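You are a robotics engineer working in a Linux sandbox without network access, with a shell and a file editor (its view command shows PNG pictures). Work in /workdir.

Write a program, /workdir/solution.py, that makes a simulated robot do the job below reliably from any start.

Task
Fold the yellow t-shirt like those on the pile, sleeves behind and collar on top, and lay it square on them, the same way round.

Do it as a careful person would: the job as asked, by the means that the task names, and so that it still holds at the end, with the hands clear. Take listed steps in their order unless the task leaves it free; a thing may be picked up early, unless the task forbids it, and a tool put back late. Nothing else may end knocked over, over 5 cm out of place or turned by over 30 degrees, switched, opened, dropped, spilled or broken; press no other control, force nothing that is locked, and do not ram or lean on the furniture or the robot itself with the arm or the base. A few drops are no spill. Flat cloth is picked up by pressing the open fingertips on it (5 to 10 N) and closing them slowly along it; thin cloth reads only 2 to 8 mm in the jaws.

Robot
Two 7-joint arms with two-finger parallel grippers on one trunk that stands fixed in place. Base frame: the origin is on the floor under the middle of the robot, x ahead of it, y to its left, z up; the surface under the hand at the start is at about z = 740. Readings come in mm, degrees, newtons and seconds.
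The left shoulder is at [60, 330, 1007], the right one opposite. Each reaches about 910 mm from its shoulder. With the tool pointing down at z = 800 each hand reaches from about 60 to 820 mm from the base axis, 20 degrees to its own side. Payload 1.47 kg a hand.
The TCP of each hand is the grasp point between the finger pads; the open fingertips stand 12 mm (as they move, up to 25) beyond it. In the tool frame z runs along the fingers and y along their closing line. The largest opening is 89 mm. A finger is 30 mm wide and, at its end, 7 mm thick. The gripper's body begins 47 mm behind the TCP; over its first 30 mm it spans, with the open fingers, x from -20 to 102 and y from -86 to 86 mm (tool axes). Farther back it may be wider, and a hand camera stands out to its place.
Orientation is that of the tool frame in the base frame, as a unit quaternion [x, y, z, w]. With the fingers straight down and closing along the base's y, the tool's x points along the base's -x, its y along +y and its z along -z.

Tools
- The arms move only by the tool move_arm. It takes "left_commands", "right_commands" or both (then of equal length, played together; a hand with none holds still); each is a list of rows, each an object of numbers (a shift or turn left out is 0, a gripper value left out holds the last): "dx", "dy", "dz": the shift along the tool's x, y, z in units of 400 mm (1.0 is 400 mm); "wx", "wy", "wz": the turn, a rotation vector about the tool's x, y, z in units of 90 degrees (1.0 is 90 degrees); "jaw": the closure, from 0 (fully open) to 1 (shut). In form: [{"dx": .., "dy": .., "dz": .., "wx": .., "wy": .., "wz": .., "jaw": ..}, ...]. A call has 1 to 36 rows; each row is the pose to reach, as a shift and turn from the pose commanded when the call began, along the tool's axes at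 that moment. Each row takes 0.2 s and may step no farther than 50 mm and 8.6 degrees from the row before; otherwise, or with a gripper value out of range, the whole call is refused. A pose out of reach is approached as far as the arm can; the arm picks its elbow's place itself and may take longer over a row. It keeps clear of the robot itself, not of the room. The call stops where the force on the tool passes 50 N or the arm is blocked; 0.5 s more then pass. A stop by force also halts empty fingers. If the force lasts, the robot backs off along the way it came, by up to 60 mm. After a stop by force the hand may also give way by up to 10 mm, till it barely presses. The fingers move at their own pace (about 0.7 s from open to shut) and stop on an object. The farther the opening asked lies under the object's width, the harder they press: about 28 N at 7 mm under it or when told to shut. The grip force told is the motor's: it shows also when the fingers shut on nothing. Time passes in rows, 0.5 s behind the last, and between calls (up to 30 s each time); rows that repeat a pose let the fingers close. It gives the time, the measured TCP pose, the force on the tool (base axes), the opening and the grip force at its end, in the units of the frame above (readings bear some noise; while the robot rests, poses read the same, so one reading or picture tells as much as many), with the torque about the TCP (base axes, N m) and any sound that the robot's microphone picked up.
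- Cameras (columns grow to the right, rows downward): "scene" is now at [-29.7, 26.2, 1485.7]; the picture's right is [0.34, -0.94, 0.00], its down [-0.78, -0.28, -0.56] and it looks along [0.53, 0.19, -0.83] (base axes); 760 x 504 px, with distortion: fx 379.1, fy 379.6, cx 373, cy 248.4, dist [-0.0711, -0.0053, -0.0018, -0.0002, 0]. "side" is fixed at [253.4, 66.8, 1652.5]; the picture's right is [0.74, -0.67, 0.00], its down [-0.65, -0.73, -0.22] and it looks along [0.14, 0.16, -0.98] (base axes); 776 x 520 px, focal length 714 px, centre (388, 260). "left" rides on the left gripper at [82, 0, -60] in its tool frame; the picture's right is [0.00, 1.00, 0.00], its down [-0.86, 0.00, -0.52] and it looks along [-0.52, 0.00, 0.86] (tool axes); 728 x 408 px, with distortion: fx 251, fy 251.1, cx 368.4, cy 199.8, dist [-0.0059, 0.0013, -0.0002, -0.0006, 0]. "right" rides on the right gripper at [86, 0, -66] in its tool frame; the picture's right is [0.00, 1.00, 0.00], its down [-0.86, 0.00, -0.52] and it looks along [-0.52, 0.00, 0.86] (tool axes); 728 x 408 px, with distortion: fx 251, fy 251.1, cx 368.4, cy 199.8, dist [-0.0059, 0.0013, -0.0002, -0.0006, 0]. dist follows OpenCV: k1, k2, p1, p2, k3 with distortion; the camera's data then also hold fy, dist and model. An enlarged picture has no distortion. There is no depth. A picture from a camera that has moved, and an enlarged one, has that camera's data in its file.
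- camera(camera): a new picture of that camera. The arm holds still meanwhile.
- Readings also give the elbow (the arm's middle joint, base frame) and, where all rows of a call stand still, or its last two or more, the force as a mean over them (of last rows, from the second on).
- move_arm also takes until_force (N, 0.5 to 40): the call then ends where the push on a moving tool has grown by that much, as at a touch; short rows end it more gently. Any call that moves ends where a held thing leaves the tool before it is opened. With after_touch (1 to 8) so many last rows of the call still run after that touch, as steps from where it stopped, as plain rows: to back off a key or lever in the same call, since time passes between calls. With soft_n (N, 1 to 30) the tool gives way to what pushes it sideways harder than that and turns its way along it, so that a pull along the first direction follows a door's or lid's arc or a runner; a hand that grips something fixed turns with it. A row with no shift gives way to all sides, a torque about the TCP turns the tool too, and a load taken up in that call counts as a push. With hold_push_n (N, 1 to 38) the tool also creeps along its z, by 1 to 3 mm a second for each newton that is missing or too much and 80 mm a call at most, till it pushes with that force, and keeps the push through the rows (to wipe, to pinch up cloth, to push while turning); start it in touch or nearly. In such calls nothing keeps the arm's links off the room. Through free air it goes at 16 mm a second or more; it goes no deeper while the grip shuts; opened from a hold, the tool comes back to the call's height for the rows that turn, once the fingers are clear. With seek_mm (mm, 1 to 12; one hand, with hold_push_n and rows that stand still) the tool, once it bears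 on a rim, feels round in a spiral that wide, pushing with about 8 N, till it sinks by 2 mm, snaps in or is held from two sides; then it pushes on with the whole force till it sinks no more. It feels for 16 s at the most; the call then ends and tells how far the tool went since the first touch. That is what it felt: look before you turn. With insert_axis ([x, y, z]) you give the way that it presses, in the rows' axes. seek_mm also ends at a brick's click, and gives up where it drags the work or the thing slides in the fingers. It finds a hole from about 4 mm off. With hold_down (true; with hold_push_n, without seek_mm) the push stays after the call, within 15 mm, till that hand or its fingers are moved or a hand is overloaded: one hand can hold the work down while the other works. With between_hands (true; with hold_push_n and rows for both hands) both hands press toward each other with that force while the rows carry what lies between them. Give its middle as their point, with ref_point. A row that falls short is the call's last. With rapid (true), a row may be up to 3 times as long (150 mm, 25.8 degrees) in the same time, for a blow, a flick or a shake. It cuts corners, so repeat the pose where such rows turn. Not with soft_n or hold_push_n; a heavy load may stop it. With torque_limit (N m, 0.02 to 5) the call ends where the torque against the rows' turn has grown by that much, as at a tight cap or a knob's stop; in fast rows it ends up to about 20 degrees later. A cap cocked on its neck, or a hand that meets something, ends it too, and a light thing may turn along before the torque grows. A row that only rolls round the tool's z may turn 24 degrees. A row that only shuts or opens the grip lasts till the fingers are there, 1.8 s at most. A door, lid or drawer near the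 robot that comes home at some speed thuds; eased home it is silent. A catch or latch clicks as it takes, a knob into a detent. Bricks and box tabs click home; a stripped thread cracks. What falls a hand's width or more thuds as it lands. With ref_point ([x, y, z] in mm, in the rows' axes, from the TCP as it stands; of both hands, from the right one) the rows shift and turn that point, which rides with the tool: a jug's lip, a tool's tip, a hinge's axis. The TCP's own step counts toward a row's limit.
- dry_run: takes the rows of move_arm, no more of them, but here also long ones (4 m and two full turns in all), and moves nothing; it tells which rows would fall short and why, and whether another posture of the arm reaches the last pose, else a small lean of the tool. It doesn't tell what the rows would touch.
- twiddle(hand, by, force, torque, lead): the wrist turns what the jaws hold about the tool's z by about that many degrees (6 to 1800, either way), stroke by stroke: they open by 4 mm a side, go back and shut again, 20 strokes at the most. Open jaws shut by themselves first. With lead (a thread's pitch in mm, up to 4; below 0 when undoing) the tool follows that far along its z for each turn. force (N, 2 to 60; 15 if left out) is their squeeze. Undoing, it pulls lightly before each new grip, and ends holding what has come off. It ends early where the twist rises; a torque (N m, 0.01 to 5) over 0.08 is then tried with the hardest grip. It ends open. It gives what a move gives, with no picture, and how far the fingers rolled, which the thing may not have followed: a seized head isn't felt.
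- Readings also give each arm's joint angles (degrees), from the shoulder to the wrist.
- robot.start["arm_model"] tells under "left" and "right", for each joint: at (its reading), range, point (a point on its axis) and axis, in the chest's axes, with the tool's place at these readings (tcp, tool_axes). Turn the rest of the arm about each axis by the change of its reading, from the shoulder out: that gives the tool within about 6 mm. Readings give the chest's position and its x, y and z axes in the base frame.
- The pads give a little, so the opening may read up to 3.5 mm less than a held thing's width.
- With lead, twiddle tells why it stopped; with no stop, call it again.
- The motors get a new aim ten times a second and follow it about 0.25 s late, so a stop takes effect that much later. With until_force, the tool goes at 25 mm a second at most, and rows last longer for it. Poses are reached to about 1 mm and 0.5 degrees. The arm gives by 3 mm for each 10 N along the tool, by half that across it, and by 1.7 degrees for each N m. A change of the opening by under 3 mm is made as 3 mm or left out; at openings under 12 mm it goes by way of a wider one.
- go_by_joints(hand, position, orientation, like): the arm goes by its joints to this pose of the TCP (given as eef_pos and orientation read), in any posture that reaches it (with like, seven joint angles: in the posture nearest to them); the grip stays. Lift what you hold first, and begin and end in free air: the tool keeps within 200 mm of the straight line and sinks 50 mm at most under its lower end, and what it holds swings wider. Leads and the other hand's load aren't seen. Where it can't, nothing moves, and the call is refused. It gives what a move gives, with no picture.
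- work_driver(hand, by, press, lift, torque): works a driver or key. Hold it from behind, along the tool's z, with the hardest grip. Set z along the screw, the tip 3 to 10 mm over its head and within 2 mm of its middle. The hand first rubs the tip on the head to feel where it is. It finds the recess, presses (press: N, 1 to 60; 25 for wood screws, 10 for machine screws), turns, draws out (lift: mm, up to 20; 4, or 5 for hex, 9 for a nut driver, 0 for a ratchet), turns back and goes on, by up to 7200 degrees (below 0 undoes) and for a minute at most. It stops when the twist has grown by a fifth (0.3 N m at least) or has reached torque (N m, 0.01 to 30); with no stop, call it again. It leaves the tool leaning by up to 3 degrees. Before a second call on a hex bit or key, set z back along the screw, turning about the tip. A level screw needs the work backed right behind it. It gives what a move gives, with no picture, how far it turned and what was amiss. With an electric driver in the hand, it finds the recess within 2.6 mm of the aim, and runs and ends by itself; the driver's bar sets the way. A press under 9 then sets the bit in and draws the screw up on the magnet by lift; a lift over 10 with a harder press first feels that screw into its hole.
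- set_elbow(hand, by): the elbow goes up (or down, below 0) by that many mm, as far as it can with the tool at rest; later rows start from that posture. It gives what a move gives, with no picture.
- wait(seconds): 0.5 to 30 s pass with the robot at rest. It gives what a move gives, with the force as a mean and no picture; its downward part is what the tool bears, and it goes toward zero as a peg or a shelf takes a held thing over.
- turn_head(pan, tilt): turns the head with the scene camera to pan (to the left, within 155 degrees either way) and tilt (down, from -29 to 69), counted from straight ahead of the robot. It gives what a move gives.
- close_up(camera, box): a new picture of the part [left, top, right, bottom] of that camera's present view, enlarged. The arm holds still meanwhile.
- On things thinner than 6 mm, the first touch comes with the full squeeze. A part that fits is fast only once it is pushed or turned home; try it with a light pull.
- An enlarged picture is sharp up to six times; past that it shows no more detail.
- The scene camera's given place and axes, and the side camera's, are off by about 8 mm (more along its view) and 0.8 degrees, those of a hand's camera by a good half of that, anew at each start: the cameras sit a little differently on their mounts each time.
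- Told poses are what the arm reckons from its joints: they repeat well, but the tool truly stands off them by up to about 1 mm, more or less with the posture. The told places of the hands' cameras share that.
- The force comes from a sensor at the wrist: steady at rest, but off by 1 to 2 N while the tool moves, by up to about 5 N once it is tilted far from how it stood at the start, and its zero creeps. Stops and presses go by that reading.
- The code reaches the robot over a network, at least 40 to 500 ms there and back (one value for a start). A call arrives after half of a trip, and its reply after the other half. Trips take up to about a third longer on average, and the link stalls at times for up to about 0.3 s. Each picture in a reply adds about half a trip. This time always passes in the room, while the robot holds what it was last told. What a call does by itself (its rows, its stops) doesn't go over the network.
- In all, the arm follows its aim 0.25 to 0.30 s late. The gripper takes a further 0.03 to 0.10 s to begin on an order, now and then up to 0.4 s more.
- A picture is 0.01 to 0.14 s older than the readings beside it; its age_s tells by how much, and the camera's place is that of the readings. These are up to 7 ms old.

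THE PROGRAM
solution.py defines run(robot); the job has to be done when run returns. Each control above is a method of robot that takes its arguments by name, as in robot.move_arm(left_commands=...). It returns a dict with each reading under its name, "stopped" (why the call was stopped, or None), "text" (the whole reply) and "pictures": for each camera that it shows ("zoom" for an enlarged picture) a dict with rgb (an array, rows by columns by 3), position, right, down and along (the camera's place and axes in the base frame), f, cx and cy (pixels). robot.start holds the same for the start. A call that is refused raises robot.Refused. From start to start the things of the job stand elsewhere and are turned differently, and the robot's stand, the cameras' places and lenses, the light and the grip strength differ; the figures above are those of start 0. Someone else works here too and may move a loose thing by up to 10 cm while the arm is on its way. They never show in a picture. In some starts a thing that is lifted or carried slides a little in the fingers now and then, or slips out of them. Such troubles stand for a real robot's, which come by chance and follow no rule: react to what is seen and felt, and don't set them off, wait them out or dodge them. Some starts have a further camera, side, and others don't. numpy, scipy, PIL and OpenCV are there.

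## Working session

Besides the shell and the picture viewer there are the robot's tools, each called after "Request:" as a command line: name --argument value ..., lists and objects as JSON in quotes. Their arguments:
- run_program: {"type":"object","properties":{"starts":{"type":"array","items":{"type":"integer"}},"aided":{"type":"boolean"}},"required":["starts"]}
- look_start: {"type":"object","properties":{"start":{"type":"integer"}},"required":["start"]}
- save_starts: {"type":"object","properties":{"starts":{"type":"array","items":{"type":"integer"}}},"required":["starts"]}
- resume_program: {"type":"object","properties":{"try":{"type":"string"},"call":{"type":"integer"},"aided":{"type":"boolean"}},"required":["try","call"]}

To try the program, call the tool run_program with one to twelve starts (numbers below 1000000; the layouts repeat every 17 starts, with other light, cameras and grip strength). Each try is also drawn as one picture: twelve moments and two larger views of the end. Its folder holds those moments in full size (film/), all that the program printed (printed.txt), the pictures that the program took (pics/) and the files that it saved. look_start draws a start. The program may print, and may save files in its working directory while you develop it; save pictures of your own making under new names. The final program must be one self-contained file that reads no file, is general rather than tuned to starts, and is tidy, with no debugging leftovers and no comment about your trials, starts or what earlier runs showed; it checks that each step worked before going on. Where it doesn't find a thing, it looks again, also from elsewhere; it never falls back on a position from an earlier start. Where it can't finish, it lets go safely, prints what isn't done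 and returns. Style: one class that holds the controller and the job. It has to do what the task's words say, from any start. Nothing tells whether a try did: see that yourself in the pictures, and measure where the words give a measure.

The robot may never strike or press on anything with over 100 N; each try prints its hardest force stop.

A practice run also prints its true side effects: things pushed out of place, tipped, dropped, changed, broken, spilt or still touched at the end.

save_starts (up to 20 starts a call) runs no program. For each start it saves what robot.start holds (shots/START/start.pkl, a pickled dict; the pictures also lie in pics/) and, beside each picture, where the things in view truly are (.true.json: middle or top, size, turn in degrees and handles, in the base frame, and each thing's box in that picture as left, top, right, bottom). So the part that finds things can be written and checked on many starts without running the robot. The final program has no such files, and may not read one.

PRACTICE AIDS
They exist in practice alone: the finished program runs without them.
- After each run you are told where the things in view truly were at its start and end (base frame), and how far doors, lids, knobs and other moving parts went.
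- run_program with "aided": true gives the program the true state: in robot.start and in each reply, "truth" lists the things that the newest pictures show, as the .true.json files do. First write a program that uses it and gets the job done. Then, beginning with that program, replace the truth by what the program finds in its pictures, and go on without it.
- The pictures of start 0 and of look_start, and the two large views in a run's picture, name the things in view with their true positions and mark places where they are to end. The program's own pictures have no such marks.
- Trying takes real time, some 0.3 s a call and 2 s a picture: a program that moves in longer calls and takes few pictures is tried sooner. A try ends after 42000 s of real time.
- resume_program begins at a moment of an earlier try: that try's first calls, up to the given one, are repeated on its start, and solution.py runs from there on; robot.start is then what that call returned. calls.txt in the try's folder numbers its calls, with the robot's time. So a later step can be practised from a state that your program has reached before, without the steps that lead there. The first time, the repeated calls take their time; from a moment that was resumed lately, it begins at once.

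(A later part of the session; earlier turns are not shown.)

```bash
cd /workdir; sed -n 1,420p dev/job.py
```

```text
from base import *

PARK = {"left": dict(xy=(330, 500), z=260, side=20.0, lean=(0, 0)),
        "right": dict(xy=(330, -620), z=260, side=-20.0, lean=(0, 0))}
UNDERPASS_LEANS = {"left": (45, 35), "right": (15, 0)}  # where the sleeve is taken and where it is laid
SLEEVE_ROWS = (40, 215)
HEM_ROWS = (340, 470)
HEAD_POSES = ((0, 55), (30, 55), (-30, 55), (0, 42))
LAST_ATTEMPT = 600.0  # s


class Job(Controller):
    V = {}
    on_pile = False

    def trace(self, *words):
        pass

    # ---- looking ----

    def find_pile(self, picture, near=None, least=0.52):
        """The pose of the pile's top shirt, or None."""
        eye, top = picture["position"], self.table + PILE_HEIGHT - 6

        def foot(points):
            return eye[:2] + (points - eye[:2]) * (eye[2] - top) / (eye[2] - self.table - 10)

        best = None
        for patch in patches(yellow(resample(picture, table_grid(top))), 25000):
            if near is not None and beyond_edge(patch, place(near, [(0, PILE_LENGTH / 2)]))[0] > 60:
                continue
            turns = [range(a - 42, a + 43, 6) for a in (0, 90, 180, 270)] if near is None else [near[2] + np.arange(-30, 31, 6)]
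            for headings in turns:
                pose, share = fit_outline(patch, FOLDED_OUTLINE, headings, near, foot)
                score = share + (10 * min(neckline(picture, pose, top + 4)[0], 0.03) if near is None else 0)
                if share > least and (best is None or score > best[0]):
                    best = score, pose
        self.trace("pile", best and (round(best[0], 2), best[1].round(1)))
        return None if best is None else best[1]

    def track_pile(self, picture):
        pile = None if self.on_pile else self.find_pile(picture, self.pile, least=0.7)
        if pile is not None:
            self.pile = pile

    def find_front_edge(self, picture):
        """How far ahead the table begins."""
        colours = resample(picture, table_grid(self.table))[:, (GRID_Y > -250) & (GRID_Y < self.pile[1])]
        lab = cv2.cvtColor(cv2.GaussianBlur(colours, (0, 0), 0.8), cv2.COLOR_RGB2LAB).astype(float)
        change = np.percentile(np.linalg.norm((lab[6:] - lab[:-6]) * [1, 3, 3], axis=-1), 30, axis=1)
        ahead = GRID_X[3:-3]
        change[ahead > place(self.pile, FOLDED_OUTLINE)[:, 0].min()] = 0
        return ahead[change > 0.5 * change.max()].max() + 2

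    def yellow_beside_pile(self, picture, z, margin, pile_height):
        """What shows yellow at this height over the table, but for the pile with a margin round it."""
        grid, eye = table_grid(self.table + z), picture["position"]
        rim = place(self.pile, [(across * (PILE_HALF_WIDTH + margin), down)
                                for across in (-1, 1) for down in (-margin, PILE_LENGTH + margin)])
        rim = np.vstack([eye[:2] + (rim - eye[:2]) * (eye[2] - self.table - z) / (eye[2] - self.table - height)
                         for height in (0, pile_height)])
        hidden = np.zeros(grid.shape[:2], np.uint8)
        cv2.fillConvexPoly(hidden, cv2.convexHull(((rim - grid[0, 0, :2]) / CELL)[:, ::-1].astype(np.int32)), 1)
        on_table = (grid[..., 0] > self.front - 40) & (grid[..., 0] < self.front + 700) & (grid[..., 1] < self.pile[1] + 150)
        return yellow(resample(picture, grid)) & on_table & (hidden == 0)

    def pile_picture(self):
        return self.picture(at_height(place(self.pile, [(across, down) for across in (-200, 200) for down in (-110, 330)]),
                                      self.table + PILE_HEIGHT))

    def look(self, name="", z=4):
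        """The loose shirt as a patch of the table; where it doesn't show, the head looks round."""
        picture = self.picture([(x, y, self.table) for x in (self.front - 40, self.front + 620)
                                for y in (self.lane - 480, self.pile[1] + 170)])
        self.track_pile(picture)
        self.trace("look", name, picture)
        found = patches(self.yellow_beside_pile(picture, z, 13, PILE_HEIGHT))
        if not found:
            for pan, tilt in HEAD_POSES:
                found = found or patches(self.yellow_beside_pile(self.face(pan, tilt), z, 13, PILE_HEIGHT))
            self.face(*HEAD_POSES[0])
        self.require(found, "the loose shirt is not to be seen on the table")
        return found[0]

    def front_neckline(self, pose, z):
        """How far off its place in the pattern the front neckline shows, or None."""
        picture = self.picture(at_height(place(pose, [(a, d) for a in (-130, 130) for d in (-40, 150)]), self.table + z))
        strength, shift = neckline(picture, pose, self.table + z)
        self.trace("look", "neck", picture)
        self.trace("neckline", round(strength, 3), shift)
        return shift if strength > 0.025 else None

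    def takeable(self, cloth, hand):
        """The points of the cloth that lie on the table, in this hand's reach and clear of the pile."""
        across, down = unplace(self.pile, cloth.points).T
        clear = (abs(across) > PILE_HALF_WIDTH + 25) | (abs(down - PILE_LENGTH / 2) > PILE_LENGTH / 2 + 25)
        near = np.linalg.norm(cloth.points - SHOULDER[hand][:2], axis=1) < REACH
        points = cloth.points[clear & near & (cloth.points[:, 0] > self.front + 4)]
        self.require(len(points) > 200, "the shirt lies out of reach")
        return points

    # ---- handling cloth ----

    def park(self, *first, hands=HANDS):
        """Plays these legs and takes the hands out of the camera's view; one by one, if the arms are in each other's way."""
        if self.go(*first, {"step": 130, **{hand: PARK[hand] for hand in hands}}):
            return
        for hand in [*hands, *hands]:
            if np.linalg.norm(self.aim[hand]["xy"] - PARK[hand]["xy"]) > 30:
                self.go({hand: dict(z=max(self.aim[hand]["z"], 70))}, {"step": 80, hand: PARK[hand]})

    def grip_at(self, hand, xy, outward, side=0, tilt=6, slack=40):
        """A grip that closes about along a direction, its outer finger lower and its camera near this side."""
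        tip = np.r_[xy, self.table + 6]
        choices = sorted((abs(off) + 0.8 * abs(lean) + 0.25 * abs(wrap(outward + off + flip - side)), off, flip, lean)
                         for off in range(-slack, slack + 1, 5) for flip in (90, -90) for lean in range(-20, 51, 5))
        for _, off, flip, lean in choices:
            camera_side = outward + off + flip
            lean = lean * direction(camera_side) - tilt * direction(outward + off)
            stretch, roll = arm_stretch(hand, tip, tool_turn(camera_side, lean))
            if LEAST_STRETCH <= stretch <= MOST_STRETCH and abs(roll) < 140:
                return dict(xy=xy, side=camera_side, lean=lean)
        return dict(xy=xy, side=azimuth(tip - SHOULDER[hand]), lean=(0, 0))

    def pinch(self, grips, gap=26, thickness=6, over=80, push=7):
        """Presses the open fingertips on the cloth and closes them slowly along it; true if every hand holds some."""
        above = {hand: dict(grip, z=over, gap=gap) for hand, grip in grips.items()}
        self.trace("pinch", {hand: (np.round(a["xy"]), round(a["side"]), np.round(a["lean"])) for hand, a in above.items()})
        self.go({"step": 130, **above}, {"step": 50, **{hand: dict(z=thickness + 3) for hand in grips}})
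        if any(np.linalg.norm(self.tip(hand)[:2] - above[hand]["xy"]) > 12 or self.aim[hand]["z"] > thickness + 30 for hand in grips):
            return False
        gaps = [gap] * 3 + list(np.linspace(gap, 15, 2 + int((gap - 15) / 7))) + [0] * 3
        self.go(*({hand: dict(xy=self.aim[hand]["xy"] + 0.6 * (-1) ** k * direction(self.aim[hand]["side"]), gap=opening)
                   for hand in grips} for k, opening in enumerate(gaps)), hold_push_n=push)
        if any(self.state[hand + "_gripper_force"] < 15 for hand in grips):
            self.call("wait", seconds=0.5)
        self.trace("pinched", {hand: (round(float(self.aim[hand]["z"]), 1), self.state[hand + "_finger_gap"]) for hand in grips})
        return self.holds(*grips)

    def letting_go(self, hands, sweep=None):
        """The legs that open the hands, brush the held edge flat and lift clear."""
        legs = [{hand: dict(gap=22, z=self.aim[hand]["z"] + rise) for hand in hands} for rise in (0.7, 1.5)]
        if sweep:
            legs.append({"step": 20, **{hand: dict(xy=self.aim[hand]["xy"] + sweep[hand]) for hand in hands}})
        return legs + [{"step": 45, **self.raised(hands, 70)}]

    def pair(self, middle, width, z, bearing=90, **more):
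        """Aims for both hands, with the left one in this direction from the right."""
        return {hand: dict(xy=np.asarray(middle) + SIDE[hand] * width / 2 * direction(bearing), z=z,
                           **{key: value[hand] if isinstance(value, dict) else value for key, value in more.items()})
                for hand in HANDS}

    def width(self):
        return float(np.linalg.norm(self.tip("left") - self.tip("right")))

    def bearing(self):
        return azimuth(self.tip("left") - self.tip("right"))

    def raised(self, hands, by):
        return {hand: dict(z=self.aim[hand]["z"] + by) for hand in hands}

    def turn_over(self, ends, bow):
        """Carries what the hands hold to these aims, in arcs that rise by this share of their span."""
        spans = {hand: np.linalg.norm(end["xy"] - self.aim[hand]["xy"]) for hand, end in ends.items()}
        count = max(4, int(np.ceil(max(spans.values()) / 28)))
        legs = [{} for _ in range(count)]
        for hand, end in ends.items():
            start = self.aim[hand]
            end = {"lean": start["lean"] - (start["lean"] @ direction(start["side"])) * direction(start["side"]), **end}
            for share, leg in zip(np.arange(1, count + 1) / count, legs):
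                leg[hand] = {key: start[key] + (end[key] - start[key]) * (1 - np.cos(np.pi * share)) / 2 for key in end}
                leg[hand]["z"] = start["z"] + (end["z"] - start["z"]) * share + bow * spans[hand] * np.sin(np.pi * share)
        return self.go(*legs)

    def put_down(self):
        """Lays what the hands still hold on the free part of the table, and takes them away."""
        held = [hand for hand in HANDS if self.holds(hand)]
        if any(self.aim[hand]["z"] > 35 for hand in held):
            free = [hand for hand in HANDS if hand not in held]
            if free:
                self.park(self.raised(free, 40), hands=free)
            offset = np.array([self.front + 120, self.lane]) - np.mean([self.aim[hand]["xy"] for hand in held], 0)
            offset[0] += max(0, 420 - self.front - 120)
            self.go({"step": 60, **{hand: dict(z=max(self.aim[hand]["z"], 380)) for hand in held}},
                    {"step": 80, **{hand: dict(xy=self.aim[hand]["xy"] + offset) for hand in held}},
                    {"step": 60, **{hand: dict(xy=self.aim[hand]["xy"] + offset + [170, 0], z=30) for hand in held}})
            self.on_pile = False
        self.park(*self.letting_go(HANDS))

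    # ---- spreading ----

    def draw_out(self, hand, xy, way, thickness=12):
        """Takes the shirt by one spot, lets it hang and lays it out behind the hand."""
        if not self.pinch({hand: self.grip_at(hand, xy, way + 90, -60 * SIDE[hand], tilt=0, slack=90)}, 24, thickness, over=130):
            return False
        x = max(self.front, 330)
        start, end = (np.array([[x, -380], [x + 340, 75]]) if hand == "left" else np.array([[x, -10], [x + 340, -440]]))
        self.go(self.raised([hand], 90), {"step": 100, hand: dict(xy=start, z=530, side=-100 * SIDE[hand], lean=(0, 0))}, {"rows": 1},
                {"step": 60, hand: dict(xy=(start + end) / 2, z=280, side=-115 * SIDE[hand], lean=(0, 0))},
                {"step": 60, hand: dict(xy=end, z=20, side=-125 * SIDE[hand], lean=(0, 0))})
        return self.holds(hand)

    def take_far_corner(self, hand, cloth, outward):
        xy, way = tip_of(self.takeable(cloth, hand), outward)
        return self.pinch({hand: self.grip_at(hand, xy, way + 90, -90, tilt=0, slack=90)}, thickness=8)

    def take_by_two_corners(self, cloth):
        """Draws the shirt out with one hand and takes its far end with the other."""
        middle = cloth.points.mean(0)
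        hand = "left" if np.linalg.norm(middle - SHOULDER["left"][:2]) < 700 else "right"
        points = self.takeable(cloth, hand)
        farthest = points[np.argmax(np.linalg.norm(points - middle, axis=1))]
        if not self.draw_out(hand, *tip_of(points, unit(farthest - middle), 12)):
            return False
        cloth, held = self.look("rope"), self.tip(hand)[:2]
        farthest = cloth.points[np.argmax(np.linalg.norm(cloth.points - held, axis=1))]
        return self.take_far_corner(OTHER[hand], cloth, unit(farthest - held))

    def hang_and_lay(self, length, free_end, sides, width=None, slant=0):
        """Lets the shirt hang taut from both hands and lays it down away from the robot, drawing it smooth."""
        def at(ahead, z, lean):
            return self.pair(np.array([free_end, self.lane - slant]) + ahead * direction(slant), apart, z, 90 + slant,
                             side={hand: sides[hand] + slant for hand in HANDS}, lean=-lean * direction(slant))

        back = max(-75, 215 - free_end)
        lean = max(0, (330 - free_end - back) / 5)
        apart = width or self.width() - 10
        self.go(self.raised(HANDS, 50), {"step": 85, **at(back, length + 25, lean)})
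        if width is None and self.holds(*HANDS):
            apart = max(self.width() + 10, 495)
            self.go({"step": 5, **at(back, length + 25, lean)}, until_force=2.0)
        self.trace("hang", round(self.width()))
        self.require(self.holds(*HANDS), "the shirt slipped out of the fingers")
        self.trace("hanging")
        apart = self.width() - 4
        self.go({"step": 48, **at(back + 0.42 * (length - back), 0.64 * length, 0)}, {"step": 48, **at(length - 18, 32, 20)},
                at(length, 6, 20))
        self.require(self.holds(*HANDS), "the shirt slipped out of the fingers")

    def bring_hem_near(self):
        """Trades corners till the shirt lies with its hem stretched toward the robot; gives the cloth and the hem's pose."""
        last = None
        for _ in range(4):
            self.hang_and_lay(350, max(self.front + 40, 330), dict.fromkeys(HANDS, -90))
            cloth = self.look("laid")
            hem, square = fit_outline(cloth, HEM_OUTLINE, range(138, 223, 6))
            self.trace("fits", np.round(hem), round(square, 2))
            if square > 0.78:
                self.go(*self.letting_go(HANDS))
                return cloth, hem
            corner = tip_of(cloth.points, direction(180))[0]
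            nearest = min(HANDS, key=lambda hand: np.linalg.norm(self.tip(hand)[:2] - corner))
            last = OTHER[last] if last else nearest
            self.go(*self.letting_go([last]))
            self.require(self.take_far_corner(last, cloth, direction(180)), "the pinch at a corner missed")
        self.require(False, "the hem would not come to lie straight")

    def take_hem(self, cloth, hem):
        """Pinches both ends of the hem; where it points at the robot, the left hand takes the far one."""
        sideways = abs(wrap(hem[2] - 90)) < 45
        signs = sorted((-1, 1), key=lambda sign: -place(hem, (sign, 0))[0 if sideways else 1])
        edges = [edge_of(cloth.points, place(hem, (sign * 143, 60)), hem[2]) for sign in signs]
        if any(edge is None for edge in edges):
            return False
        return self.pinch({hand: self.grip_at(hand, edge - 10 * direction(hem[2]), hem[2], 0 if sideways else -90)
                           for hand, edge in zip(HANDS, edges)}, gap=36)

    def seize_hem(self, cloth, hem):
        """Takes the hem, looking again after a pinch that missed."""
        for _ in range(3):
            if self.take_hem(cloth, hem):
                return
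            self.park(*self.letting_go(HANDS))
            cloth = self.look("again")
            hem, square = fit_outline(cloth, HEM_OUTLINE, hem[2] + np.arange(-30, 31, 6), near=hem)
            self.require(square > 0.7, "the hem no longer lies straight")
        self.require(False, "the pinches at the hem missed")

    def hem_sides(self):
        return {hand: self.aim[hand]["side"] + 90 - self.bearing() for hand in HANDS}

    def brush_hem(self):
        return dict.fromkeys(HANDS, 30 * direction(self.bearing() - 90))

    def swap_hands(self, width):
        """Lays the hem down pointing at the robot, so that each hand can take the other's corner."""
        x, sides = max(self.front + 175, 480), self.hem_sides()

        def at(y, z, turn):
            return self.pair((x, y), width, z, 90 + turn, side={hand: sides[hand] + turn for hand in HANDS}, lean=(0, 0))

        self.go(self.raised(HANDS, 50), {"step": 85, **at(-230, LENGTH + 10, 0)}, {"step": 60, **at(-210, 330, 50)},
                {"step": 60, **at(-100, 140, 70)}, {"step": 50, **at(0, 30, 90)}, at(20, 6, 90))
        self.require(self.holds(*HANDS), "the shirt slipped out of the fingers")
        self.park(*self.letting_go(HANDS, self.brush_hem()))
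        return self.look("swap"), np.array([x, 35, 90.0])

    def take_off_pile(self):
        for down in (170, 90):
            taken = self.draw_out("left", place(self.pile, (0, down)), 0, PILE_HEIGHT + 14)
            self.park(*self.letting_go(["left"]))
            if taken:
                break
        self.on_pile = False

    def look_at_spread(self, pose):
        """The cloth, its pose, the share of its outline that fits the pattern, and how far its shorter sleeve reaches."""
        cloth = self.look("flat")
        pose, flat = fit_outline(cloth, SHIRT_OUTLINE, range(150, 223, 6), near=pose)
        self.trace("flat", np.round(pose), round(flat, 2), self.margins(cloth, pose, SLEEVE_ROWS))
        return cloth, pose, flat, min(self.margins(cloth, pose, SLEEVE_ROWS).values())

    def draw_sleeves(self, cloth, pose):
        """Pulls the sleeves gently apart till the shoulders lie taut."""
        spots = {hand: self.outermost(cloth, pose, hand, hand, SLEEVE_ROWS, -10) for hand in HANDS}
        if self.pinch({hand: self.grip_at(hand, spot, pose[2] - SIDE[hand] * 100) for hand, spot in spots.items()}):
            ends = {hand: place(pose, (-SIDE[hand] * 229, max(104, unplace(pose, spot)[1] - 30))) for hand, spot in spots.items()}
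            crowding = max(0, ends["left"][1] + 35 - place(self.pile, FOLDED_OUTLINE)[:, 1].min())
            self.go({hand: dict(z=11) for hand in HANDS})
            self.go({"step": 4, **{hand: dict(xy=end - [0, crowding]) for hand, end in ends.items()}}, until_force=1.0)
            self.trace("drawn", [unplace(pose, self.aim[hand]["xy"]).round() for hand in HANDS])
        self.park(*self.letting_go(HANDS))

    def spread_out(self):
        """Gets the shirt to lie flat on its front with its collar to the robot; gives the cloth and its pose."""
        cloth = self.look("heap")
        hem, square = fit_outline(cloth, HEM_OUTLINE)
        if square < 0.9 or abs(wrap(hem[2] + 90)) < 45:
            self.require(self.take_by_two_corners(cloth), "the pinch at a corner missed")
            cloth, hem = self.bring_hem_near()
        free_end = max(self.front - 22, 295)
        slant = next((slant for slant in (0, 4, 8) if np.linalg.norm(
            [free_end, self.lane] + LENGTH * direction(slant) - SHOULDER["left"][:2]) < REACH - 15), 12)
        for _ in range(4):
            self.seize_hem(cloth, hem)
            width = self.width() + 10
            self.hang_and_lay(LENGTH - 18, free_end, self.hem_sides(), width, slant)
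            cloth = self.look("laid")
            pose, flat = fit_outline(cloth, SHIRT_OUTLINE, range(150, 223, 6))
            self.trace("fits", np.round(pose), round(flat, 2))
            if flat > 0.6 and self.front_neckline(pose, 4) is not None:
                cloth, hem = self.swap_hands(width)
                continue
            self.park(*self.letting_go(HANDS, self.brush_hem()))
            cloth, pose, flat, sleeves = self.look_at_spread(pose)
            if flat > 0.6 and sleeves < 215:
                self.draw_sleeves(cloth, pose)
                cloth, pose, flat, sleeves = self.look_at_spread(pose)
            hem, square = fit_outline(cloth, HEM_OUTLINE, range(-30, 43, 6))
            if flat > 0.75 and sleeves > 175:
                return cloth, pose
            self.require(square > 0.6, "the shirt would not lie flat")
        self.require(False, "the shirt would not lie flat")

    # ---- folding ----

    def margins(self, cloth, pose, rows):
        """How far the cloth reaches out on each hand's side within these rows of the pattern."""
        across, down = unplace(pose, cloth.points).T
        across = across[(down > rows[0]) & (down < rows[1])]
        self.require(len(across) > 100, "the shirt has shifted")
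        return {hand: round(np.percentile(-SIDE[hand] * across, 99.7)) for hand in HANDS}

    def find_collar(self, cloth, pose):
        """The pose, shifted to where the collar lies now."""
        across, down = unplace(pose, cloth.points).T
        self.require(np.sum(abs(across) < 60) > 100, "the shirt has shifted")
        guess = np.r_[place(pose, (0, np.percentile(down[abs(across) < 60], 0.3) - 3)), pose[2]]
        return np.r_[fit_outline(cloth, COLLAR_OUTLINE, (), guess)[0][:2], pose[2]]

    def outermost(self, cloth, pose, side, hand, rows, slant=0):
        """The spot for a hand to pinch where the cloth reaches farthest out on one side, within rows of the pattern."""
        points = self.takeable(cloth, hand)
        down = unplace(pose, points)[:, 1]
        points = points[(down > rows[0]) & (down < rows[1])]
        self.require(len(points) > 100, "the shirt has shifted")
        outward = pose[2] - SIDE[side] * (90 + slant)
        reach = points @ direction(outward)
        edge = edge_of(points, points[reach > reach.max() - 14].mean(0), outward)
        self.require(edge is not None, "the shirt's edge is ragged")
        return edge - 7 * direction(outward)

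    def side_move(self, cloth, pose, side, hand, rows):
        """The grip with which a hand takes the hem's corner or the sleeve of one side, and the aim to which it takes it."""
        sign, sleeve = -SIDE[side], rows == SLEEVE_ROWS
        spot = self.outermost(cloth, pose, side, hand, rows if sleeve else (385, 415), -15 if sleeve else 0)
        across, down = unplace(pose, spot) * [sign, 1]
        if sleeve:
            across, z = self.V.get("sleeve_sum", 222) + sign - min(across + 10, 233), 12 if side == "left" else 17
        else:
            across, z = self.V.get("hem_sum", 174) - 2 * sign - max(across, 143), 10
        self.trace("move", side, hand, unplace(pose, spot).round(), round(sign * across))
        end = dict(xy=place(pose, (sign * across, down)), z=z)
        if hand == side:
            return self.grip_at(hand, spot, pose[2] + sign * (100 if sleeve else 90), slack=70), end
        leans = UNDERPASS_LEANS[hand]
        return self.underpass(hand, spot, leans[0]), dict(end, **self.underpass(hand, end["xy"], leans[1]))

    def underpass(self, hand, xy, lean):
        """A grip that keeps the wrist low and away from the other arm."""
        side = azimuth(xy - SHOULDER[hand][:2]) + 25 * SIDE[hand]
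        corner = np.array([13, -8]) @ direction(lean) if lean else 0
        return dict(xy=xy + corner * direction(side), side=side, lean=lean * direction(side) - 6 * direction(side - 90 * SIDE[hand]))

    def fold_side(self, cloth, pose, side):
        """Turns one side onto the back; its own hand takes the hem's corner, the other one the sleeve under that arm."""
        for attempt in range(5):
            parts = [rows for rows in (HEM_ROWS, SLEEVE_ROWS) if self.margins(cloth, pose, rows)[side] > 125]
            if not parts:
                return cloth, pose
            self.require(attempt < 4, "a side would not stay folded")
            hands = [side, OTHER[side]][:len(parts) if attempt < 2 else 1]
            moves = {hand: self.side_move(cloth, pose, side, hand, rows) for hand, rows in zip(hands, parts)}
            sweep = None
            if self.pinch({hand: grip for hand, (grip, _) in moves.items()}, over=55):
                ends = {hand: end for hand, (_, end) in moves.items()}
                if not self.turn_over(ends, self.V.get("bow", 0.3)):
                    for hand in reversed(hands):
                        self.turn_over({hand: ends[hand]}, 0.1)
                sweep = dict.fromkeys(hands, 25 * SIDE[side] * direction(pose[2] + 90))
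```

```bash
cd /workdir; sed -n 420,570p dev/job.py; cat dev/devtools.py; cat solution.py; cat dev/t_ghost.py; cat dev/summ.py
```

```text
                sweep = dict.fromkeys(hands, 25 * SIDE[side] * direction(pose[2] + 90))
            self.park(*self.letting_go(hands, sweep))
            cloth = self.look("sides", 6)
            now = self.find_collar(cloth, pose)
            self.trace("collar", unplace(pose, now[:2]).round(), [self.margins(cloth, now, rows) for rows in ((50, 150), (150, 300), (300, 420))])
            pose = now

    def fold_in_half(self, cloth, pose):
        """Brings the hem up to the shoulders."""
        for _ in range(3):
            across, down = unplace(pose, cloth.points).T
            top = np.percentile(down[abs(across) < 60], 0.3)
            grips = {}
            for hand in HANDS:
                outward = pose[2] - SIDE[hand] * 90
                lane = down[abs(SIDE[hand] * across + 55) < 12]
                self.require(len(lane) > 100, "the shirt has shifted")
                edge = edge_of(cloth.points, place(pose, (0, np.percentile(lane, 99.5) - 20)), outward)
                self.require(edge is not None, "the shirt's edge is ragged")
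                grips[hand] = self.grip_at(hand, edge - 9 * direction(outward), outward, tilt=10, slack=20)
            if self.pinch(grips, gap=34, thickness=12):
                break
            self.park(*self.letting_go(HANDS))
            cloth = self.look("strip", 6)
        self.require(self.holds(*HANDS), "the pinches at the hem missed")
        ends = {}
        for hand in HANDS:
            across, down = unplace(pose, self.aim[hand]["xy"])
            ends[hand] = dict(xy=place(pose, (across + 4 * np.sign(across), 2 * (top + PILE_LENGTH) - down + self.V.get("loop", 65))), z=28)
        self.trace("half", round(top))
        self.require(self.turn_over(ends, 0.38) and self.holds(*HANDS), "the hem slipped out of the fingers")
        self.park(*self.letting_go(HANDS))

    # ---- stacking ----

    def splayed(self, lean, bearing):
        return {hand: np.asarray(lean) - SIDE[hand] * 10 * direction(bearing) for hand in HANDS}

    def straighten(self):
        for hand in HANDS:
            if abs(self.state[hand + "_joint angles"][2]) > 40:
                self.go_by_joints(hand, **PARK[hand])

    def take_fold(self, pose):
        """Pinches the folded shirt at both ends of its fold; gives its length, and how far its collar lies to the left."""
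        gap, outward = self.V.get("gap", 44), pose[2] + 180
        self.straighten()
        for _ in range(3):
            cloth = self.look("half", 14)
            across, down = unplace(pose, cloth.points).T
            middle = np.percentile(across[down > down.max() - 50], [0.5, 99.5]).mean()
            edges = {hand: edge_of(cloth.points, place(pose, (middle - SIDE[hand] * 69, 100)), outward) for hand in HANDS}
            self.require(all(edge is not None for edge in edges.values()), "the folded shirt is too narrow")
            length = np.mean([unplace(pose, edge)[1] for edge in edges.values()]) - np.percentile(down[abs(across) < 60], 0.3)
            self.trace("length", round(length), round(middle), np.percentile(across, [0.2, 99.8]).round(), round(np.ptp(down)),
                       round(fit_outline(cloth, FOLDED_OUTLINE, [pose[2]])[1], 2))
            leans = self.splayed(-12 * direction(outward), pose[2] - 90)
            aside = (self.find_collar(cloth, pose)[:2] - (edges["left"] + edges["right"]) / 2) @ unit(edges["left"] - edges["right"])
            self.trace("aside", round(aside))
            held = self.pinch({hand: dict(xy=edge - (gap / 2 - 9) * direction(outward), side=pose[2] - 90, lean=leans[hand])
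                               for hand, edge in edges.items()}, gap, thickness=20, push=8)
            if held and all(self.state[hand + "_finger_gap"] > 4.2 for hand in HANDS):
                self.trace("hands")
                return length, aside
            self.park(*self.letting_go(HANDS))
        self.require(False, "the pinches at the fold missed")

    def stack(self, pose):
        """Lets the folded shirt hang from its fold and lays it on the pile, collar end first and front up."""
        length, aside = self.take_fold(pose)
        width, bearing = self.width() + 9, self.bearing()
        start = (self.aim["left"]["xy"] + self.aim["right"]["xy"]) / 2
        hanging, toward = length - 5, direction(pose[2])
        clear = hanging + PILE_HEIGHT + 25
        upright = self.splayed((0, 0), bearing)
        self.go({"step": 35, **self.pair(start + 0.3 * hanging * toward, width, 0.55 * hanging, bearing)},
                {"step": 35, **self.pair(start + 0.75 * hanging * toward, width, hanging, bearing, lean=upright)},
                {"step": 35, **self.pair(start + 0.75 * hanging * toward, width, clear, bearing, lean=upright)})
        self.require(self.holds(*HANDS), "the folded shirt slipped out of the fingers")
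        picture = self.pile_picture()
        self.trace("look", "pile", picture)
        self.track_pile(picture)
        ahead = direction(self.pile[2])

        def at(down, z, lean=0):
            return {"step": 32, **self.pair(place(self.pile, (off, down)), width, PILE_HEIGHT + z, self.pile[2] + 90,
                                            lean=self.splayed(lean * ahead, self.pile[2] + 90), side=self.pile[2] + 90)}

        end, off, lean = 93 + length / 2, -8 - 0.4 * np.clip(aside, -25, 25), 18
        self.on_pile = True
        self.go(at(-25, clear - PILE_HEIGHT), {"rows": self.V.get("settle", 1)})
        self.require(self.holds(*HANDS), "the folded shirt slipped out of the fingers")
        self.trace("hanging")
        self.go(at(-25, hanging - 18), at(0.4 * hanging, 0.66 * hanging, 0.4 * lean), at(end - 16, 40, lean), at(end, 12, lean))
        self.park(*self.letting_go(HANDS, dict.fromkeys(HANDS, -16 * ahead)))

    def check_stack(self):
        picture = self.pile_picture()
        self.trace("look", "placed", picture)
        overhang = [round(sum(patch.area for patch in patches(self.yellow_beside_pile(picture, 55, margin, 62), 40)))
                    for margin in (10, 15, 20, 25)]
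        shift = self.front_neckline(self.pile, 66)
        self.trace("overhang", overhang, shift)
        left = self.pile[2] + 90
        self.go({"step": 130, "left": dict(xy=place(self.pile, (50, PILE_LENGTH / 2)), z=200, side=left, lean=12 * direction(left))},
                {"rows": 1})
        self.trace("look", "over", self.call("camera", camera="left")["pictures"]["left"])
        self.park(hands=["left"])

    # ---- the job ----

    def get_ready(self):
        self.go_by_joints("right", xy=(480, -480), z=135)
        self.go_by_joints("left", xy=(600, 200), z=165)
        self.face(*HEAD_POSES[0])
        self.calibrate()
        self.park()
        picture = self.picture()
        self.pile = self.find_pile(picture)
        for pan, tilt in HEAD_POSES[1:]:
            if self.pile is None:
                self.pile = self.find_pile(self.face(pan, tilt))
                picture = self.face(*HEAD_POSES[0])
        self.require(self.pile is not None, "the pile is not to be seen")
        self.front = self.find_front_edge(picture)
        self.lane = min(place(self.pile, FOLDED_OUTLINE)[:, 1].min() - 280, 0)
        self.trace("look", "survey", picture)
        self.trace("ready", self.mount.round(2), self.pile.round(1), self.front, self.lane)

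    def attempt(self):
        self.straighten()
        if self.on_pile:
            self.take_off_pile()
        cloth, pose = self.spread_out()
        now = pose
        for side in HANDS:
            cloth, now = self.fold_side(cloth, now, side)
        self.fold_in_half(cloth, pose)
        self.stack(pose)
        self.check_stack()

    def work(self):
        self.get_ready()
        while self.state["t"] < self.V.get("until", LAST_ATTEMPT):
            try:
                return self.attempt()
            except RuntimeError as trouble:
                self.trace("TROUBLE", trouble)
                self.put_down()
import os, pickle, time
from job import *
np.set_printoptions(precision=1, suppress=True, linewidth=200)
def log(*a):
    with open('log.txt','a') as f: f.write(' '.join(str(x) for x in a)+'\n')
class Traced:
    n=0; k=0; t0=None; hand_pics=True
    def call(s,control,**kw):
        t0=time.time(); s.t0=s.t0 or t0; s.n+=1; truth=s.state.get('truth')
        try: r=super().call(control,**kw)
        except s.robot.Refused as e: log(f'#{s.n} {control} REFUSED {e}'); raise
        if not r.get('truth'): s.state['truth']=truth
        if control in('close_up','camera'): return r
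        extra=[l[:230] for l in r['text'].split('\n') if l and not l.startswith(('t:','left_','right_','chest','head','left joints','right joints','taken')) and l!=r.get('stopped')]
        log(f'#{s.n} {control} rows {max(len(kw.get(h+"_commands",[])) for h in HANDS)} wall {time.time()-t0:.0f}/{time.time()-s.t0:.0f} t={r.get("t")}',*(['STOP',str(r['stopped'])[:200]] if r.get('stopped') else []),*extra)
        for h in HANDS:
            if h+'_commands' in kw or kw.get('hand')==h:
                log('     ',h[0],s.tip(h)-[0,0,740],'F',r[h+'_force'],'gap',r[h+'_finger_gap'],r[h+'_gripper_force'],'q',np.round(r[h+'_joint angles']).astype(int).tolist())
        return r
    def go(s,*a,**k):
        ok=super().go(*a,**k)
        if not ok and not k: log('   NOT THERE')
        return ok
    def save(s,name,p):
        s.k+=1; pickle.dump((p,s.state.get('truth'),{k:v for k,v in s.state.items() if k not in('pictures','arm_model','truth')}),open(f'v{s.k:02d}_{name}.pkl','wb')); log('   view',s.k,name)
    def trace(s,what,*a):
        if what=='look': return s.save(*a)
        if what=='hanging':
            mid=(s.tip('left')+s.tip('right'))/2; w=s.width()/2+110
            if s.hand_pics and s.width()<200: s.save('wrist',s.call('camera',camera='left')['pictures']['left'])
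            return s.save('hang',s.picture([[mid[0]+dx,mid[1]+dy,z] for dx in(-90,90) for dy in(-w,w) for z in(s.table,mid[2]+50)]))
        if what=='hands':
            mid=(s.tip('left')+s.tip('right'))/2
            return s.save('grip',s.picture([mid+[dx,dy,dz] for dx in(-60,60) for dy in(-120,120) for dz in(0,50)]))
        log('  ',what,*a)
    def restore(s,run):
        import re
        m=re.search(r'ready \[([^\]]*)\] \[([^\]]*)\] (\S+) (\S+)',open(f'/workdir/runs/{run}/log.txt').read())
        s.mount,s.pile=[np.array(m.group(k).split(),float) for k in(1,2)]; s.front,s.lane=float(m.group(3)),float(m.group(4))
        log('   ready',s.mount,s.pile,s.front,s.lane)
        s.call('wait',seconds=0.5); s.picture()
        for h in HANDS:
            g=s.state[h+'_finger_gap']; s.aim[h]=dict(side=0.,gap=0 if g<12 else g); s.take_stock(h)
import sys; sys.path.insert(0,'/workdir/dev/r019')
import traceback, os
from devtools import *
class X(Traced,Job): hand_pics=False
A=dict(sleeve_sum=222,hem_sum=178,settle=1); B=dict(sleeve_sum=230,hem_sum=178,settle=10); C=dict(sleeve_sum=226,hem_sum=170,settle=10)
VAR={68:A,69:B,70:C,71:A,72:B,74:C,75:B,78:A,79:C,81:A,82:C,84:B}
def run(robot):
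    g=X(robot); n=int(os.getcwd().split('start')[-1]); g.V=dict(VAR[n],until=130); log('VAR',g.V)
    try: g.work()
    except Exception: log(traceback.format_exc())
import sys,os,json; sys.path[:0]=['/workdir/dev']; os.makedirs('/tmp/f',exist_ok=True); os.chdir('/tmp/f'); open('log.txt','w')
from ghost import *; import fake
class G(Ghost):
    def calibrate(s): pass
    def find_pile(s,p,near=None,least=0): c=[x for x in s.state['truth'] if 'folded' in x['name']][0]['centre']; return np.array([c[0]+103,c[1],1.])
    def find_front_edge(s,p): return s.pile[0]-295
for a in sys.argv[1:]:
    n,v=a.split(':',1); log('=====',a); g=G(fake.Fake(int(n))); g.V=json.loads(v); g.work()
import sys,glob,re
for d in [x for p in sys.argv[1:] for x in sorted(glob.glob(p))]:
    L=open(d+'/log.txt').read().split('\n'); out=[]
    for l in L:
        l=l.strip()
        if l.startswith('VAR'): out.append(re.sub(r"[{}' ]|until.*",'',l[3:]))
        elif re.match('TROUBLE|length|aside|overhang|NOT THERE|Traceback|check|packet',l) or 'leant' in l or 'blocked' in l or 'held thing' in l: out.append(re.sub(r'\s+',' ',l)[:70])
        elif l.startswith('flat ['): out.append('sl '+'/'.join(re.findall(r": (\d+)",l)))
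    print(d.split('start')[-1],' | '.join(out))
```

```bash
cd /workdir; cat dev/views.py; cat dev/placed.py; cat dev/final.py; cat dev/t_sleeve.py; ls runs | tail -14; ls runs/019_start78; cat runs/019_start78/log.txt | cut -c1-220 | tail -50
```

```text
import sys,glob,pickle,os; sys.path.insert(0,'/workdir/dev')
from vis import *; from mont import mont
def show(f):
    p,t,st=pickle.load(open(f,'rb')); im=p['rgb'][:,:,::-1].copy()
    sh=[x for x in (t or []) if x['name']=='yellow t-shirt']
    if sh:
        for P,c,l in zip(sh[0]['own_corners']+[sh[0]['neck']],[(255,0,0),(255,0,0),(0,0,255),(0,0,255),(0,200,0)],'01SSn'):
            u=project(p,P)
            if np.isfinite(u).all(): cv2.circle(im,(int(u[0]),int(u[1])),5,c,-1)
    return im
if __name__=='__main__':
    fs=[f for pat in sys.argv[3:] for f in sorted(glob.glob(pat),key=lambda f:(int(f.split('start')[1].split('/')[0]),f))]
    mont([show(f) for f in fs],'/workdir/dev/view/m.png',int(sys.argv[1]),int(sys.argv[2]),[f.split('/')[1][9:]+' '+os.path.basename(f)[:-4] for f in fs])
import sys,glob,pickle,os,re; sys.path.insert(0,'/workdir/dev')
from job import *; from mont import mont
def show(f,z=793):
    p,t,st=pickle.load(open(f,'rb'))
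    pl=[x for x in t if 'folded' in x['name']]
    if pl: c=max(pl,key=lambda x:x['centre'][2])['centre']
    else: c=[float(v) for v in re.search(r'ready \[[^\]]*\] \[([^\]]*)\]',open(os.path.dirname(f)+'/log.txt').read()).group(1).split()]; c[0]-=103
    h=170; k=1.5
    g=np.stack(np.meshgrid(c[0]+h-np.arange(2*h*k)/k,c[1]+h-np.arange(2*h*k)/k,indexing='ij'),-1)
    im=resample(p,at_height(g,z))[:,:,::-1].copy()
    px=lambda P:(int((c[1]+h-P[1])*k),int((c[0]+h-P[0])*k))
    cv2.rectangle(im,px((c[0]+109,c[1]+92)),px((c[0]-114,c[1]-92)),(255,0,0),1)
    sh=[x for x in t if x['name']=='yellow t-shirt']
    for P,col in zip(sh[0]['own_corners']+[sh[0]['neck']],[(255,0,0),(255,0,0),(0,0,255),(0,0,255),(0,200,0)]): cv2.circle(im,px(P),3,col,-1)
    return im
if __name__=='__main__':
    fs=[f for pat in sys.argv[3:] for f in sorted(glob.glob(pat))]
    mont([show(f) for f in fs],'/workdir/dev/view/m.png',int(sys.argv[1]),int(sys.argv[2]),[f.split('/')[1]+' '+os.path.basename(f)[:-4] for f in fs])
import sys,glob,pickle,numpy as np
np.set_printoptions(precision=0,suppress=True,linewidth=200)
for f in [x for p in sys.argv[1:] for x in sorted(glob.glob(p))]:
    p,t,st=pickle.load(open(f,'rb')); sh=[x for x in t if x['name']=='yellow t-shirt'][0]; pl=max([x for x in t if 'folded' in x['name']],key=lambda x:x['centre'][2])
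    c=np.array(pl['centre'][:2]); K=np.array(sh['corners'])[:,:2]-c
    print(f.split('/')[1][4:],f.split('/')[2][:3],'x',K[:,0].min(),K[:,0].max(),'y',K[:,1].min(),K[:,1].max(),'corners',K.astype(int).tolist(),'top',sh['top_z'],'neck',np.array(sh['neck'])-[*c,782],'mid',np.array(sh['centre'])-[*c,782])
print(sh); print(pl)
import sys,glob,pickle,re; sys.path.insert(0,'/workdir/dev')
from job import *; from mont import mont
np.set_printoptions(precision=0,suppress=True,linewidth=200)
class R: start={}
def job_for(d):
    g=Job(R); m=re.search(r'ready \[([^\]]*)\] \[([^\]]*)\] (\S+) (\S+)',open(d+'/log.txt').read())
    g.mount,g.pile=[np.array(m.group(k).split(),float) for k in(1,2)]; g.front,g.lane=float(m.group(3)),float(m.group(4)); return g
def load(g,f,z=4):
    p,t,st=pickle.load(open(f,'rb')); return p,patches(g.yellow_beside_pile(p,z,13,PILE_HEIGHT))[0],([x for x in (t or []) if x['name']=='yellow t-shirt'] or [None])[0]
def draw(p,pose,z=745,w=270,d0=-30,d1=300):
    grid=np.stack(np.meshgrid(np.arange(-w,w,1.),np.arange(d0,d1,1.)),-1)
    return resample(p,at_height(place(pose,grid),z))[:,:,::-1].copy()
def dot(im,P,c,w=270,d0=-30): cv2.circle(im,(int(P[0]+w),int(P[1]-d0)),4,c,-1)
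if __name__=='__main__':
  ims=[];ls=[]
  for d in sorted(glob.glob('runs/015_*'))+[f'runs/014_start{n}' for n in (8,9,14,15,16,11)]:
    fs=sorted(glob.glob(d+'/v*.pkl')); i=[k for k,f in enumerate(fs) if 'flat' in f][-1]; g=job_for(d)
    p0,c0,t0=load(g,fs[i]); p1,c1,t1=load(g,fs[i+1],6); pose=fit_outline(c0,SHIRT_OUTLINE,range(150,223,6))[0]; now=g.find_collar(c1,pose)
    a=unplace(pose,np.array(t0['own_corners'])[2:,:2]); b=unplace(now,np.array(t1['own_corners'])[2:,:2]); out=d[-7:]
    im0,im1=draw(p0,pose),draw(p1,now)
    for A,B in sorted(zip(a,b),key=lambda x:x[0][0]):
        s=np.sign(A[0]); N=np.array([54,8]); A_,B_=A*[s,1]-N,B*[s,1]-N
        out+=f' | tip {A} {B} turn {azimuth(B_)-azimuth(A_):.0f} dr {np.linalg.norm(B_)-np.linalg.norm(A_):.0f}'
        hand='left' if s<0 else 'right'
        F=unplace(pose,g.outermost(c0,pose,hand,(40,225),-15)[0]); P=unplace(now,g.outermost(c1,now,hand,(40,225),3)[0]); Q=P*[s,1]-N
        U=(N+np.linalg.norm(Q)*direction(azimuth(Q)-15))*[s,1]
        dot(im0,F,(255,0,0)); dot(im0,U,(0,0,255)); dot(im1,P,(0,0,255)); out+=f' U-F {(U-F)*[s,1]}'
    print(out); ims+= [np.vstack([im0,im1[:220]])[:540]]; ls.append(d[-7:])
  mont(ims,'dev/view/m.png',6,330,ls)
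018_start65
018_start67
019_start68
019_start69
019_start70
019_start71
019_start72
019_start74
019_start75
019_start78
019_start79
019_start81
019_start82
019_start84
calls.txt
film
film.png
log.txt
pics
printed.txt
solution.py
v01_survey.pkl
v02_heap.pkl
v03_rope.pkl
v04_hang.pkl
v05_laid.pkl
v06_hang.pkl
v07_laid.pkl
v08_neck.pkl
v09_flat.pkl
v10_sides.pkl
v11_sides.pkl
v12_half.pkl
v13_grip.pkl
v14_pile.pkl
v15_hang.pkl
v16_placed.pkl
v17_neck.pkl
v18_over.pkl
#50 move_arm rows 10 wall 74/2204 t=106.3
      l [784.6  31.1   8. ] F [0.5, 0.0, 6.9] gap 3.9 27.8 q [13, 64, 19, 60, -33, 38, 59]
      r [854.7 -80.   11.4] F [0.5, 0.3, 6.5] gap 3.1 6.2 q [6, 70, 18, 56, -4, 20, -8]
#51 wait rows 0 wall 52/2256 t=107.7
   pinched {'left': (2.7, 3.6), 'right': (3.1, 3.1)}
   half 12
#52 move_arm rows 14 wall 132/2387 t=111.3
      l [478.3 -61.1  24.6] F [0.0, -0.6, 1.4] gap 3.6 27.9 q [12, 32, 31, 113, -19, 31, 72]
      r [ 488.4 -201.8   24.8] F [0.1, 0.5, -0.5] gap 3.1 5.8 q [-9, 15, 22, 132, 8, 35, -12]
#53 move_arm rows 9 wall 86/2473 t=114.8
      l [331.3 499.8 259.2] F [0.3, 0.3, 0.0] gap 21.6 0.0 q [-30, -31, -1, 136, -1, 75, -11]
      r [ 328.4 -618.7  260.1] F [-0.2, 0.0, -0.4] gap 22.1 0.0 q [-40, -16, -6, 124, -2, 72, -25]
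   pile (0.82, array([697.1, 266.9,   0.4]))
   view 12 half
   length 226 -8 [-107.   81.] 234 0.89
   aside 2
   pinch {'left': (array([570., -41.]), 108, array([ -8., -13.])), 'right': (array([ 610., -173.]), 108, array([-14.,   6.]))}
#55 move_arm rows 9 wall 43/2519 t=119.1
      l [572.  -40.4  31.5] F [-0.3, 0.2, -0.2] gap 43.7 0.0 q [9, 47, 28, 85, -6, 52, 141]
      r [ 609.4 -173.4   32.9] F [-0.4, -0.3, -0.9] gap 44.0 0.1 q [-4, 44, 22, 84, -6, 67, -91]
#56 move_arm rows 12 wall 159/2678 t=122.4
      l [568.2 -48.9   8.4] F [-1.5, 1.8, 8.7] gap 8.7 12.0 q [11, 49, 28, 85, -6, 50, 142]
      r [ 605.  -169.9    8.7] F [-0.8, -0.4, 9.0] gap 8.4 14.6 q [-4, 45, 22, 86, -7, 63, -90]
#57 wait rows 0 wall 86/2764 t=123.7
   pinched {'left': (5.1, 8.7), 'right': (5.4, 8.4)}
   view 13 grip
#59 move_arm rows 10 wall 153/2936 t=127.0
      l [408.8 -94.7 283.8] F [0.7, -0.6, -0.6] gap 7.6 7.9 q [16, 7, 34, 99, 0, 66, 158]
      r [ 447.8 -226.   283.3] F [0.0, 0.6, -1.2] gap 7.3 11.1 q [-17, -16, 23, 118, 16, 79, -106]
   view 14 pile
   pile (0.88, array([697.3, 266.8,   0.7]))
#61 move_arm rows 18 wall 173/3126 t=132.2
      l [719.9 327.3 290.7] F [0.4, -1.2, 0.2] gap 7.6 8.0 q [-14, 32, 17, 63, 2, 77, 90]
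      r [721.2 193.4 297.5] F [1.3, 1.7, -0.7] gap 7.3 11.2 q [24, 46, 23, 60, -11, 29, -51]
   view 15 hang
#63 move_arm rows 14 wall 146/3284 t=136.5
      l [490.7 324.1  58.4] F [1.0, 0.3, 0.8] gap 7.6 8.0 q [-17, 0, 18, 151, 40, 14, 54]
      r [493.4 188.1  59.6] F [0.7, 1.1, 1.1] gap 7.3 11.6 q [43, 37, 10, 97, -27, 29, -20]
#64 move_arm rows 12 wall 59/3342 t=139.9
      l [330.2 499.8 260.6] F [0.2, 0.5, -0.2] gap 21.6 0.1 q [-25, -31, -6, 136, -3, 76, -9]
      r [ 325.9 -619.7  257.4] F [0.3, -0.1, -0.3] gap 22.1 0.0 q [-14, -19, -30, 124, -9, 73, -19]
   view 16 placed
   view 17 neck
   neckline 0.053 [-26  24]
   overhang [0, 0, 0, 0] [-26  24]
#67 move_arm rows 5 wall 4/3350 t=143.1
      l [587.3 314.8 201.9] F [0.4, 0.3, -0.1] gap 21.6 0.0 q [-18, 14, 28, 102, -20, 69, 108]
   view 18 over
#69 move_arm rows 4 wall 5/3357 t=146.3
      l [329.8 501.7 259.6] F [-0.1, -0.1, -0.3] gap 21.6 0.1 q [-25, -31, -6, 136, -3, 75, -10]
```

```bash
cd /workdir; python3 dev/views.py 3 660 'runs/019_start*/v*over.pkl'; python3 dev/final.py 'runs/019_*/v*placed.pkl' 2>&1 | cut -c1-250
```

```text
start68 v22 x -108.0 86.0 y -98.0 100.0 corners [[-108, 77], [-98, -98], [86, -85], [72, 100]] top 817.0 neck [99. 18.  9.] mid [-10.  -2.  14.]
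start69 v18 x -112.0 94.0 y -95.0 85.0 corners [[-106, 78], [-112, -95], [94, -90], [92, 85]] top 817.0 neck [ 93. -12.  12.] mid [-15.  -9.  13.]
start70 v24 x -105.0 86.0 y -97.0 99.0 corners [[-105, 69], [-105, -91], [86, -97], [78, 99]] top 817.0 neck [101.  16.  23.] mid [-11.  -5.  14.]
start71 v16 x -111.0 86.0 y -92.0 107.0 corners [[-111, 80], [-107, -90], [86, -92], [68, 107]] top 820.0 neck [101. -11.   9.] mid [-15.  -2.  13.]
start72 v16 x -107.0 80.0 y -100.0 94.0 corners [[-107, 78], [-105, -100], [80, -97], [64, 94]] top 820.0 neck [95.  1. 14.] mid [-18. -10.  14.]
start74 v17 x -114.0 90.0 y -91.0 109.0 corners [[-114, 70], [-106, -91], [90, -89], [51, 109]] top 822.0 neck [90. 17. 12.] mid [-15.  -1.  14.]
start75 v17 x -112.0 104.0 y -92.0 86.0 corners [[-112, 78], [-102, -92], [104, -88], [90, 86]] top 817.0 neck [100.   0.   1.] mid [-11.   1.  13.]
start78 v16 x -119.0 93.0 y -96.0 90.0 corners [[-115, 80], [-119, -96], [93, -89], [87, 90]] top 814.0 neck [ 76. -19.  12.] mid [-25.  -9.  12.]
start79 v17 x -113.0 80.0 y -110.0 93.0 corners [[-113, -92], [68, -110], [80, 93], [-111, 79]] top 817.0 neck [ 91. -15.  10.] mid [-17.  -7.  14.]
start81 v19 x -110.0 112.0 y -89.0 94.0 corners [[-110, 68], [-110, -89], [112, -76], [86, 94]] top 817.0 neck [102. -23.   1.] mid [-13.  -3.  14.]
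start82 v17 x -110.0 118.0 y -97.0 109.0 corners [[-110, 81], [-102, -97], [118, -58], [70, 109]] top 822.0 neck [101.  -8.   1.] mid [-14.  -6.  13.]
start84 v16 x -114.0 95.0 y -92.0 101.0 corners [[-109, 77], [-114, -92], [95, -89], [70, 101]] top 818.0 neck [91. -9.  3.] mid [-15.  -7.  15.]
{'name': 'yellow t-shirt', 'centre': [577.0, 259.0, 797.0], 'corners': [[483.0, 343.0, 797.0], [478.0, 174.0, 799.0], [687.0, 177.0, 794.0], [662.0, 367.0, 788.0]], 'top_z': 818.0, 'own_corners': [[678.0, 312.0, 802.0], [650.0, 206.0, 789.0], [596.0,
{'name': 'folded yellow t-shirt', 'centre': [592.0, 266.0, 771.0], 'size': [189.0, 229.0, 21.0], 'yaw': -89.0, 'tilt': 0, 'foot_top_z': [761.0, 782.0]}
```

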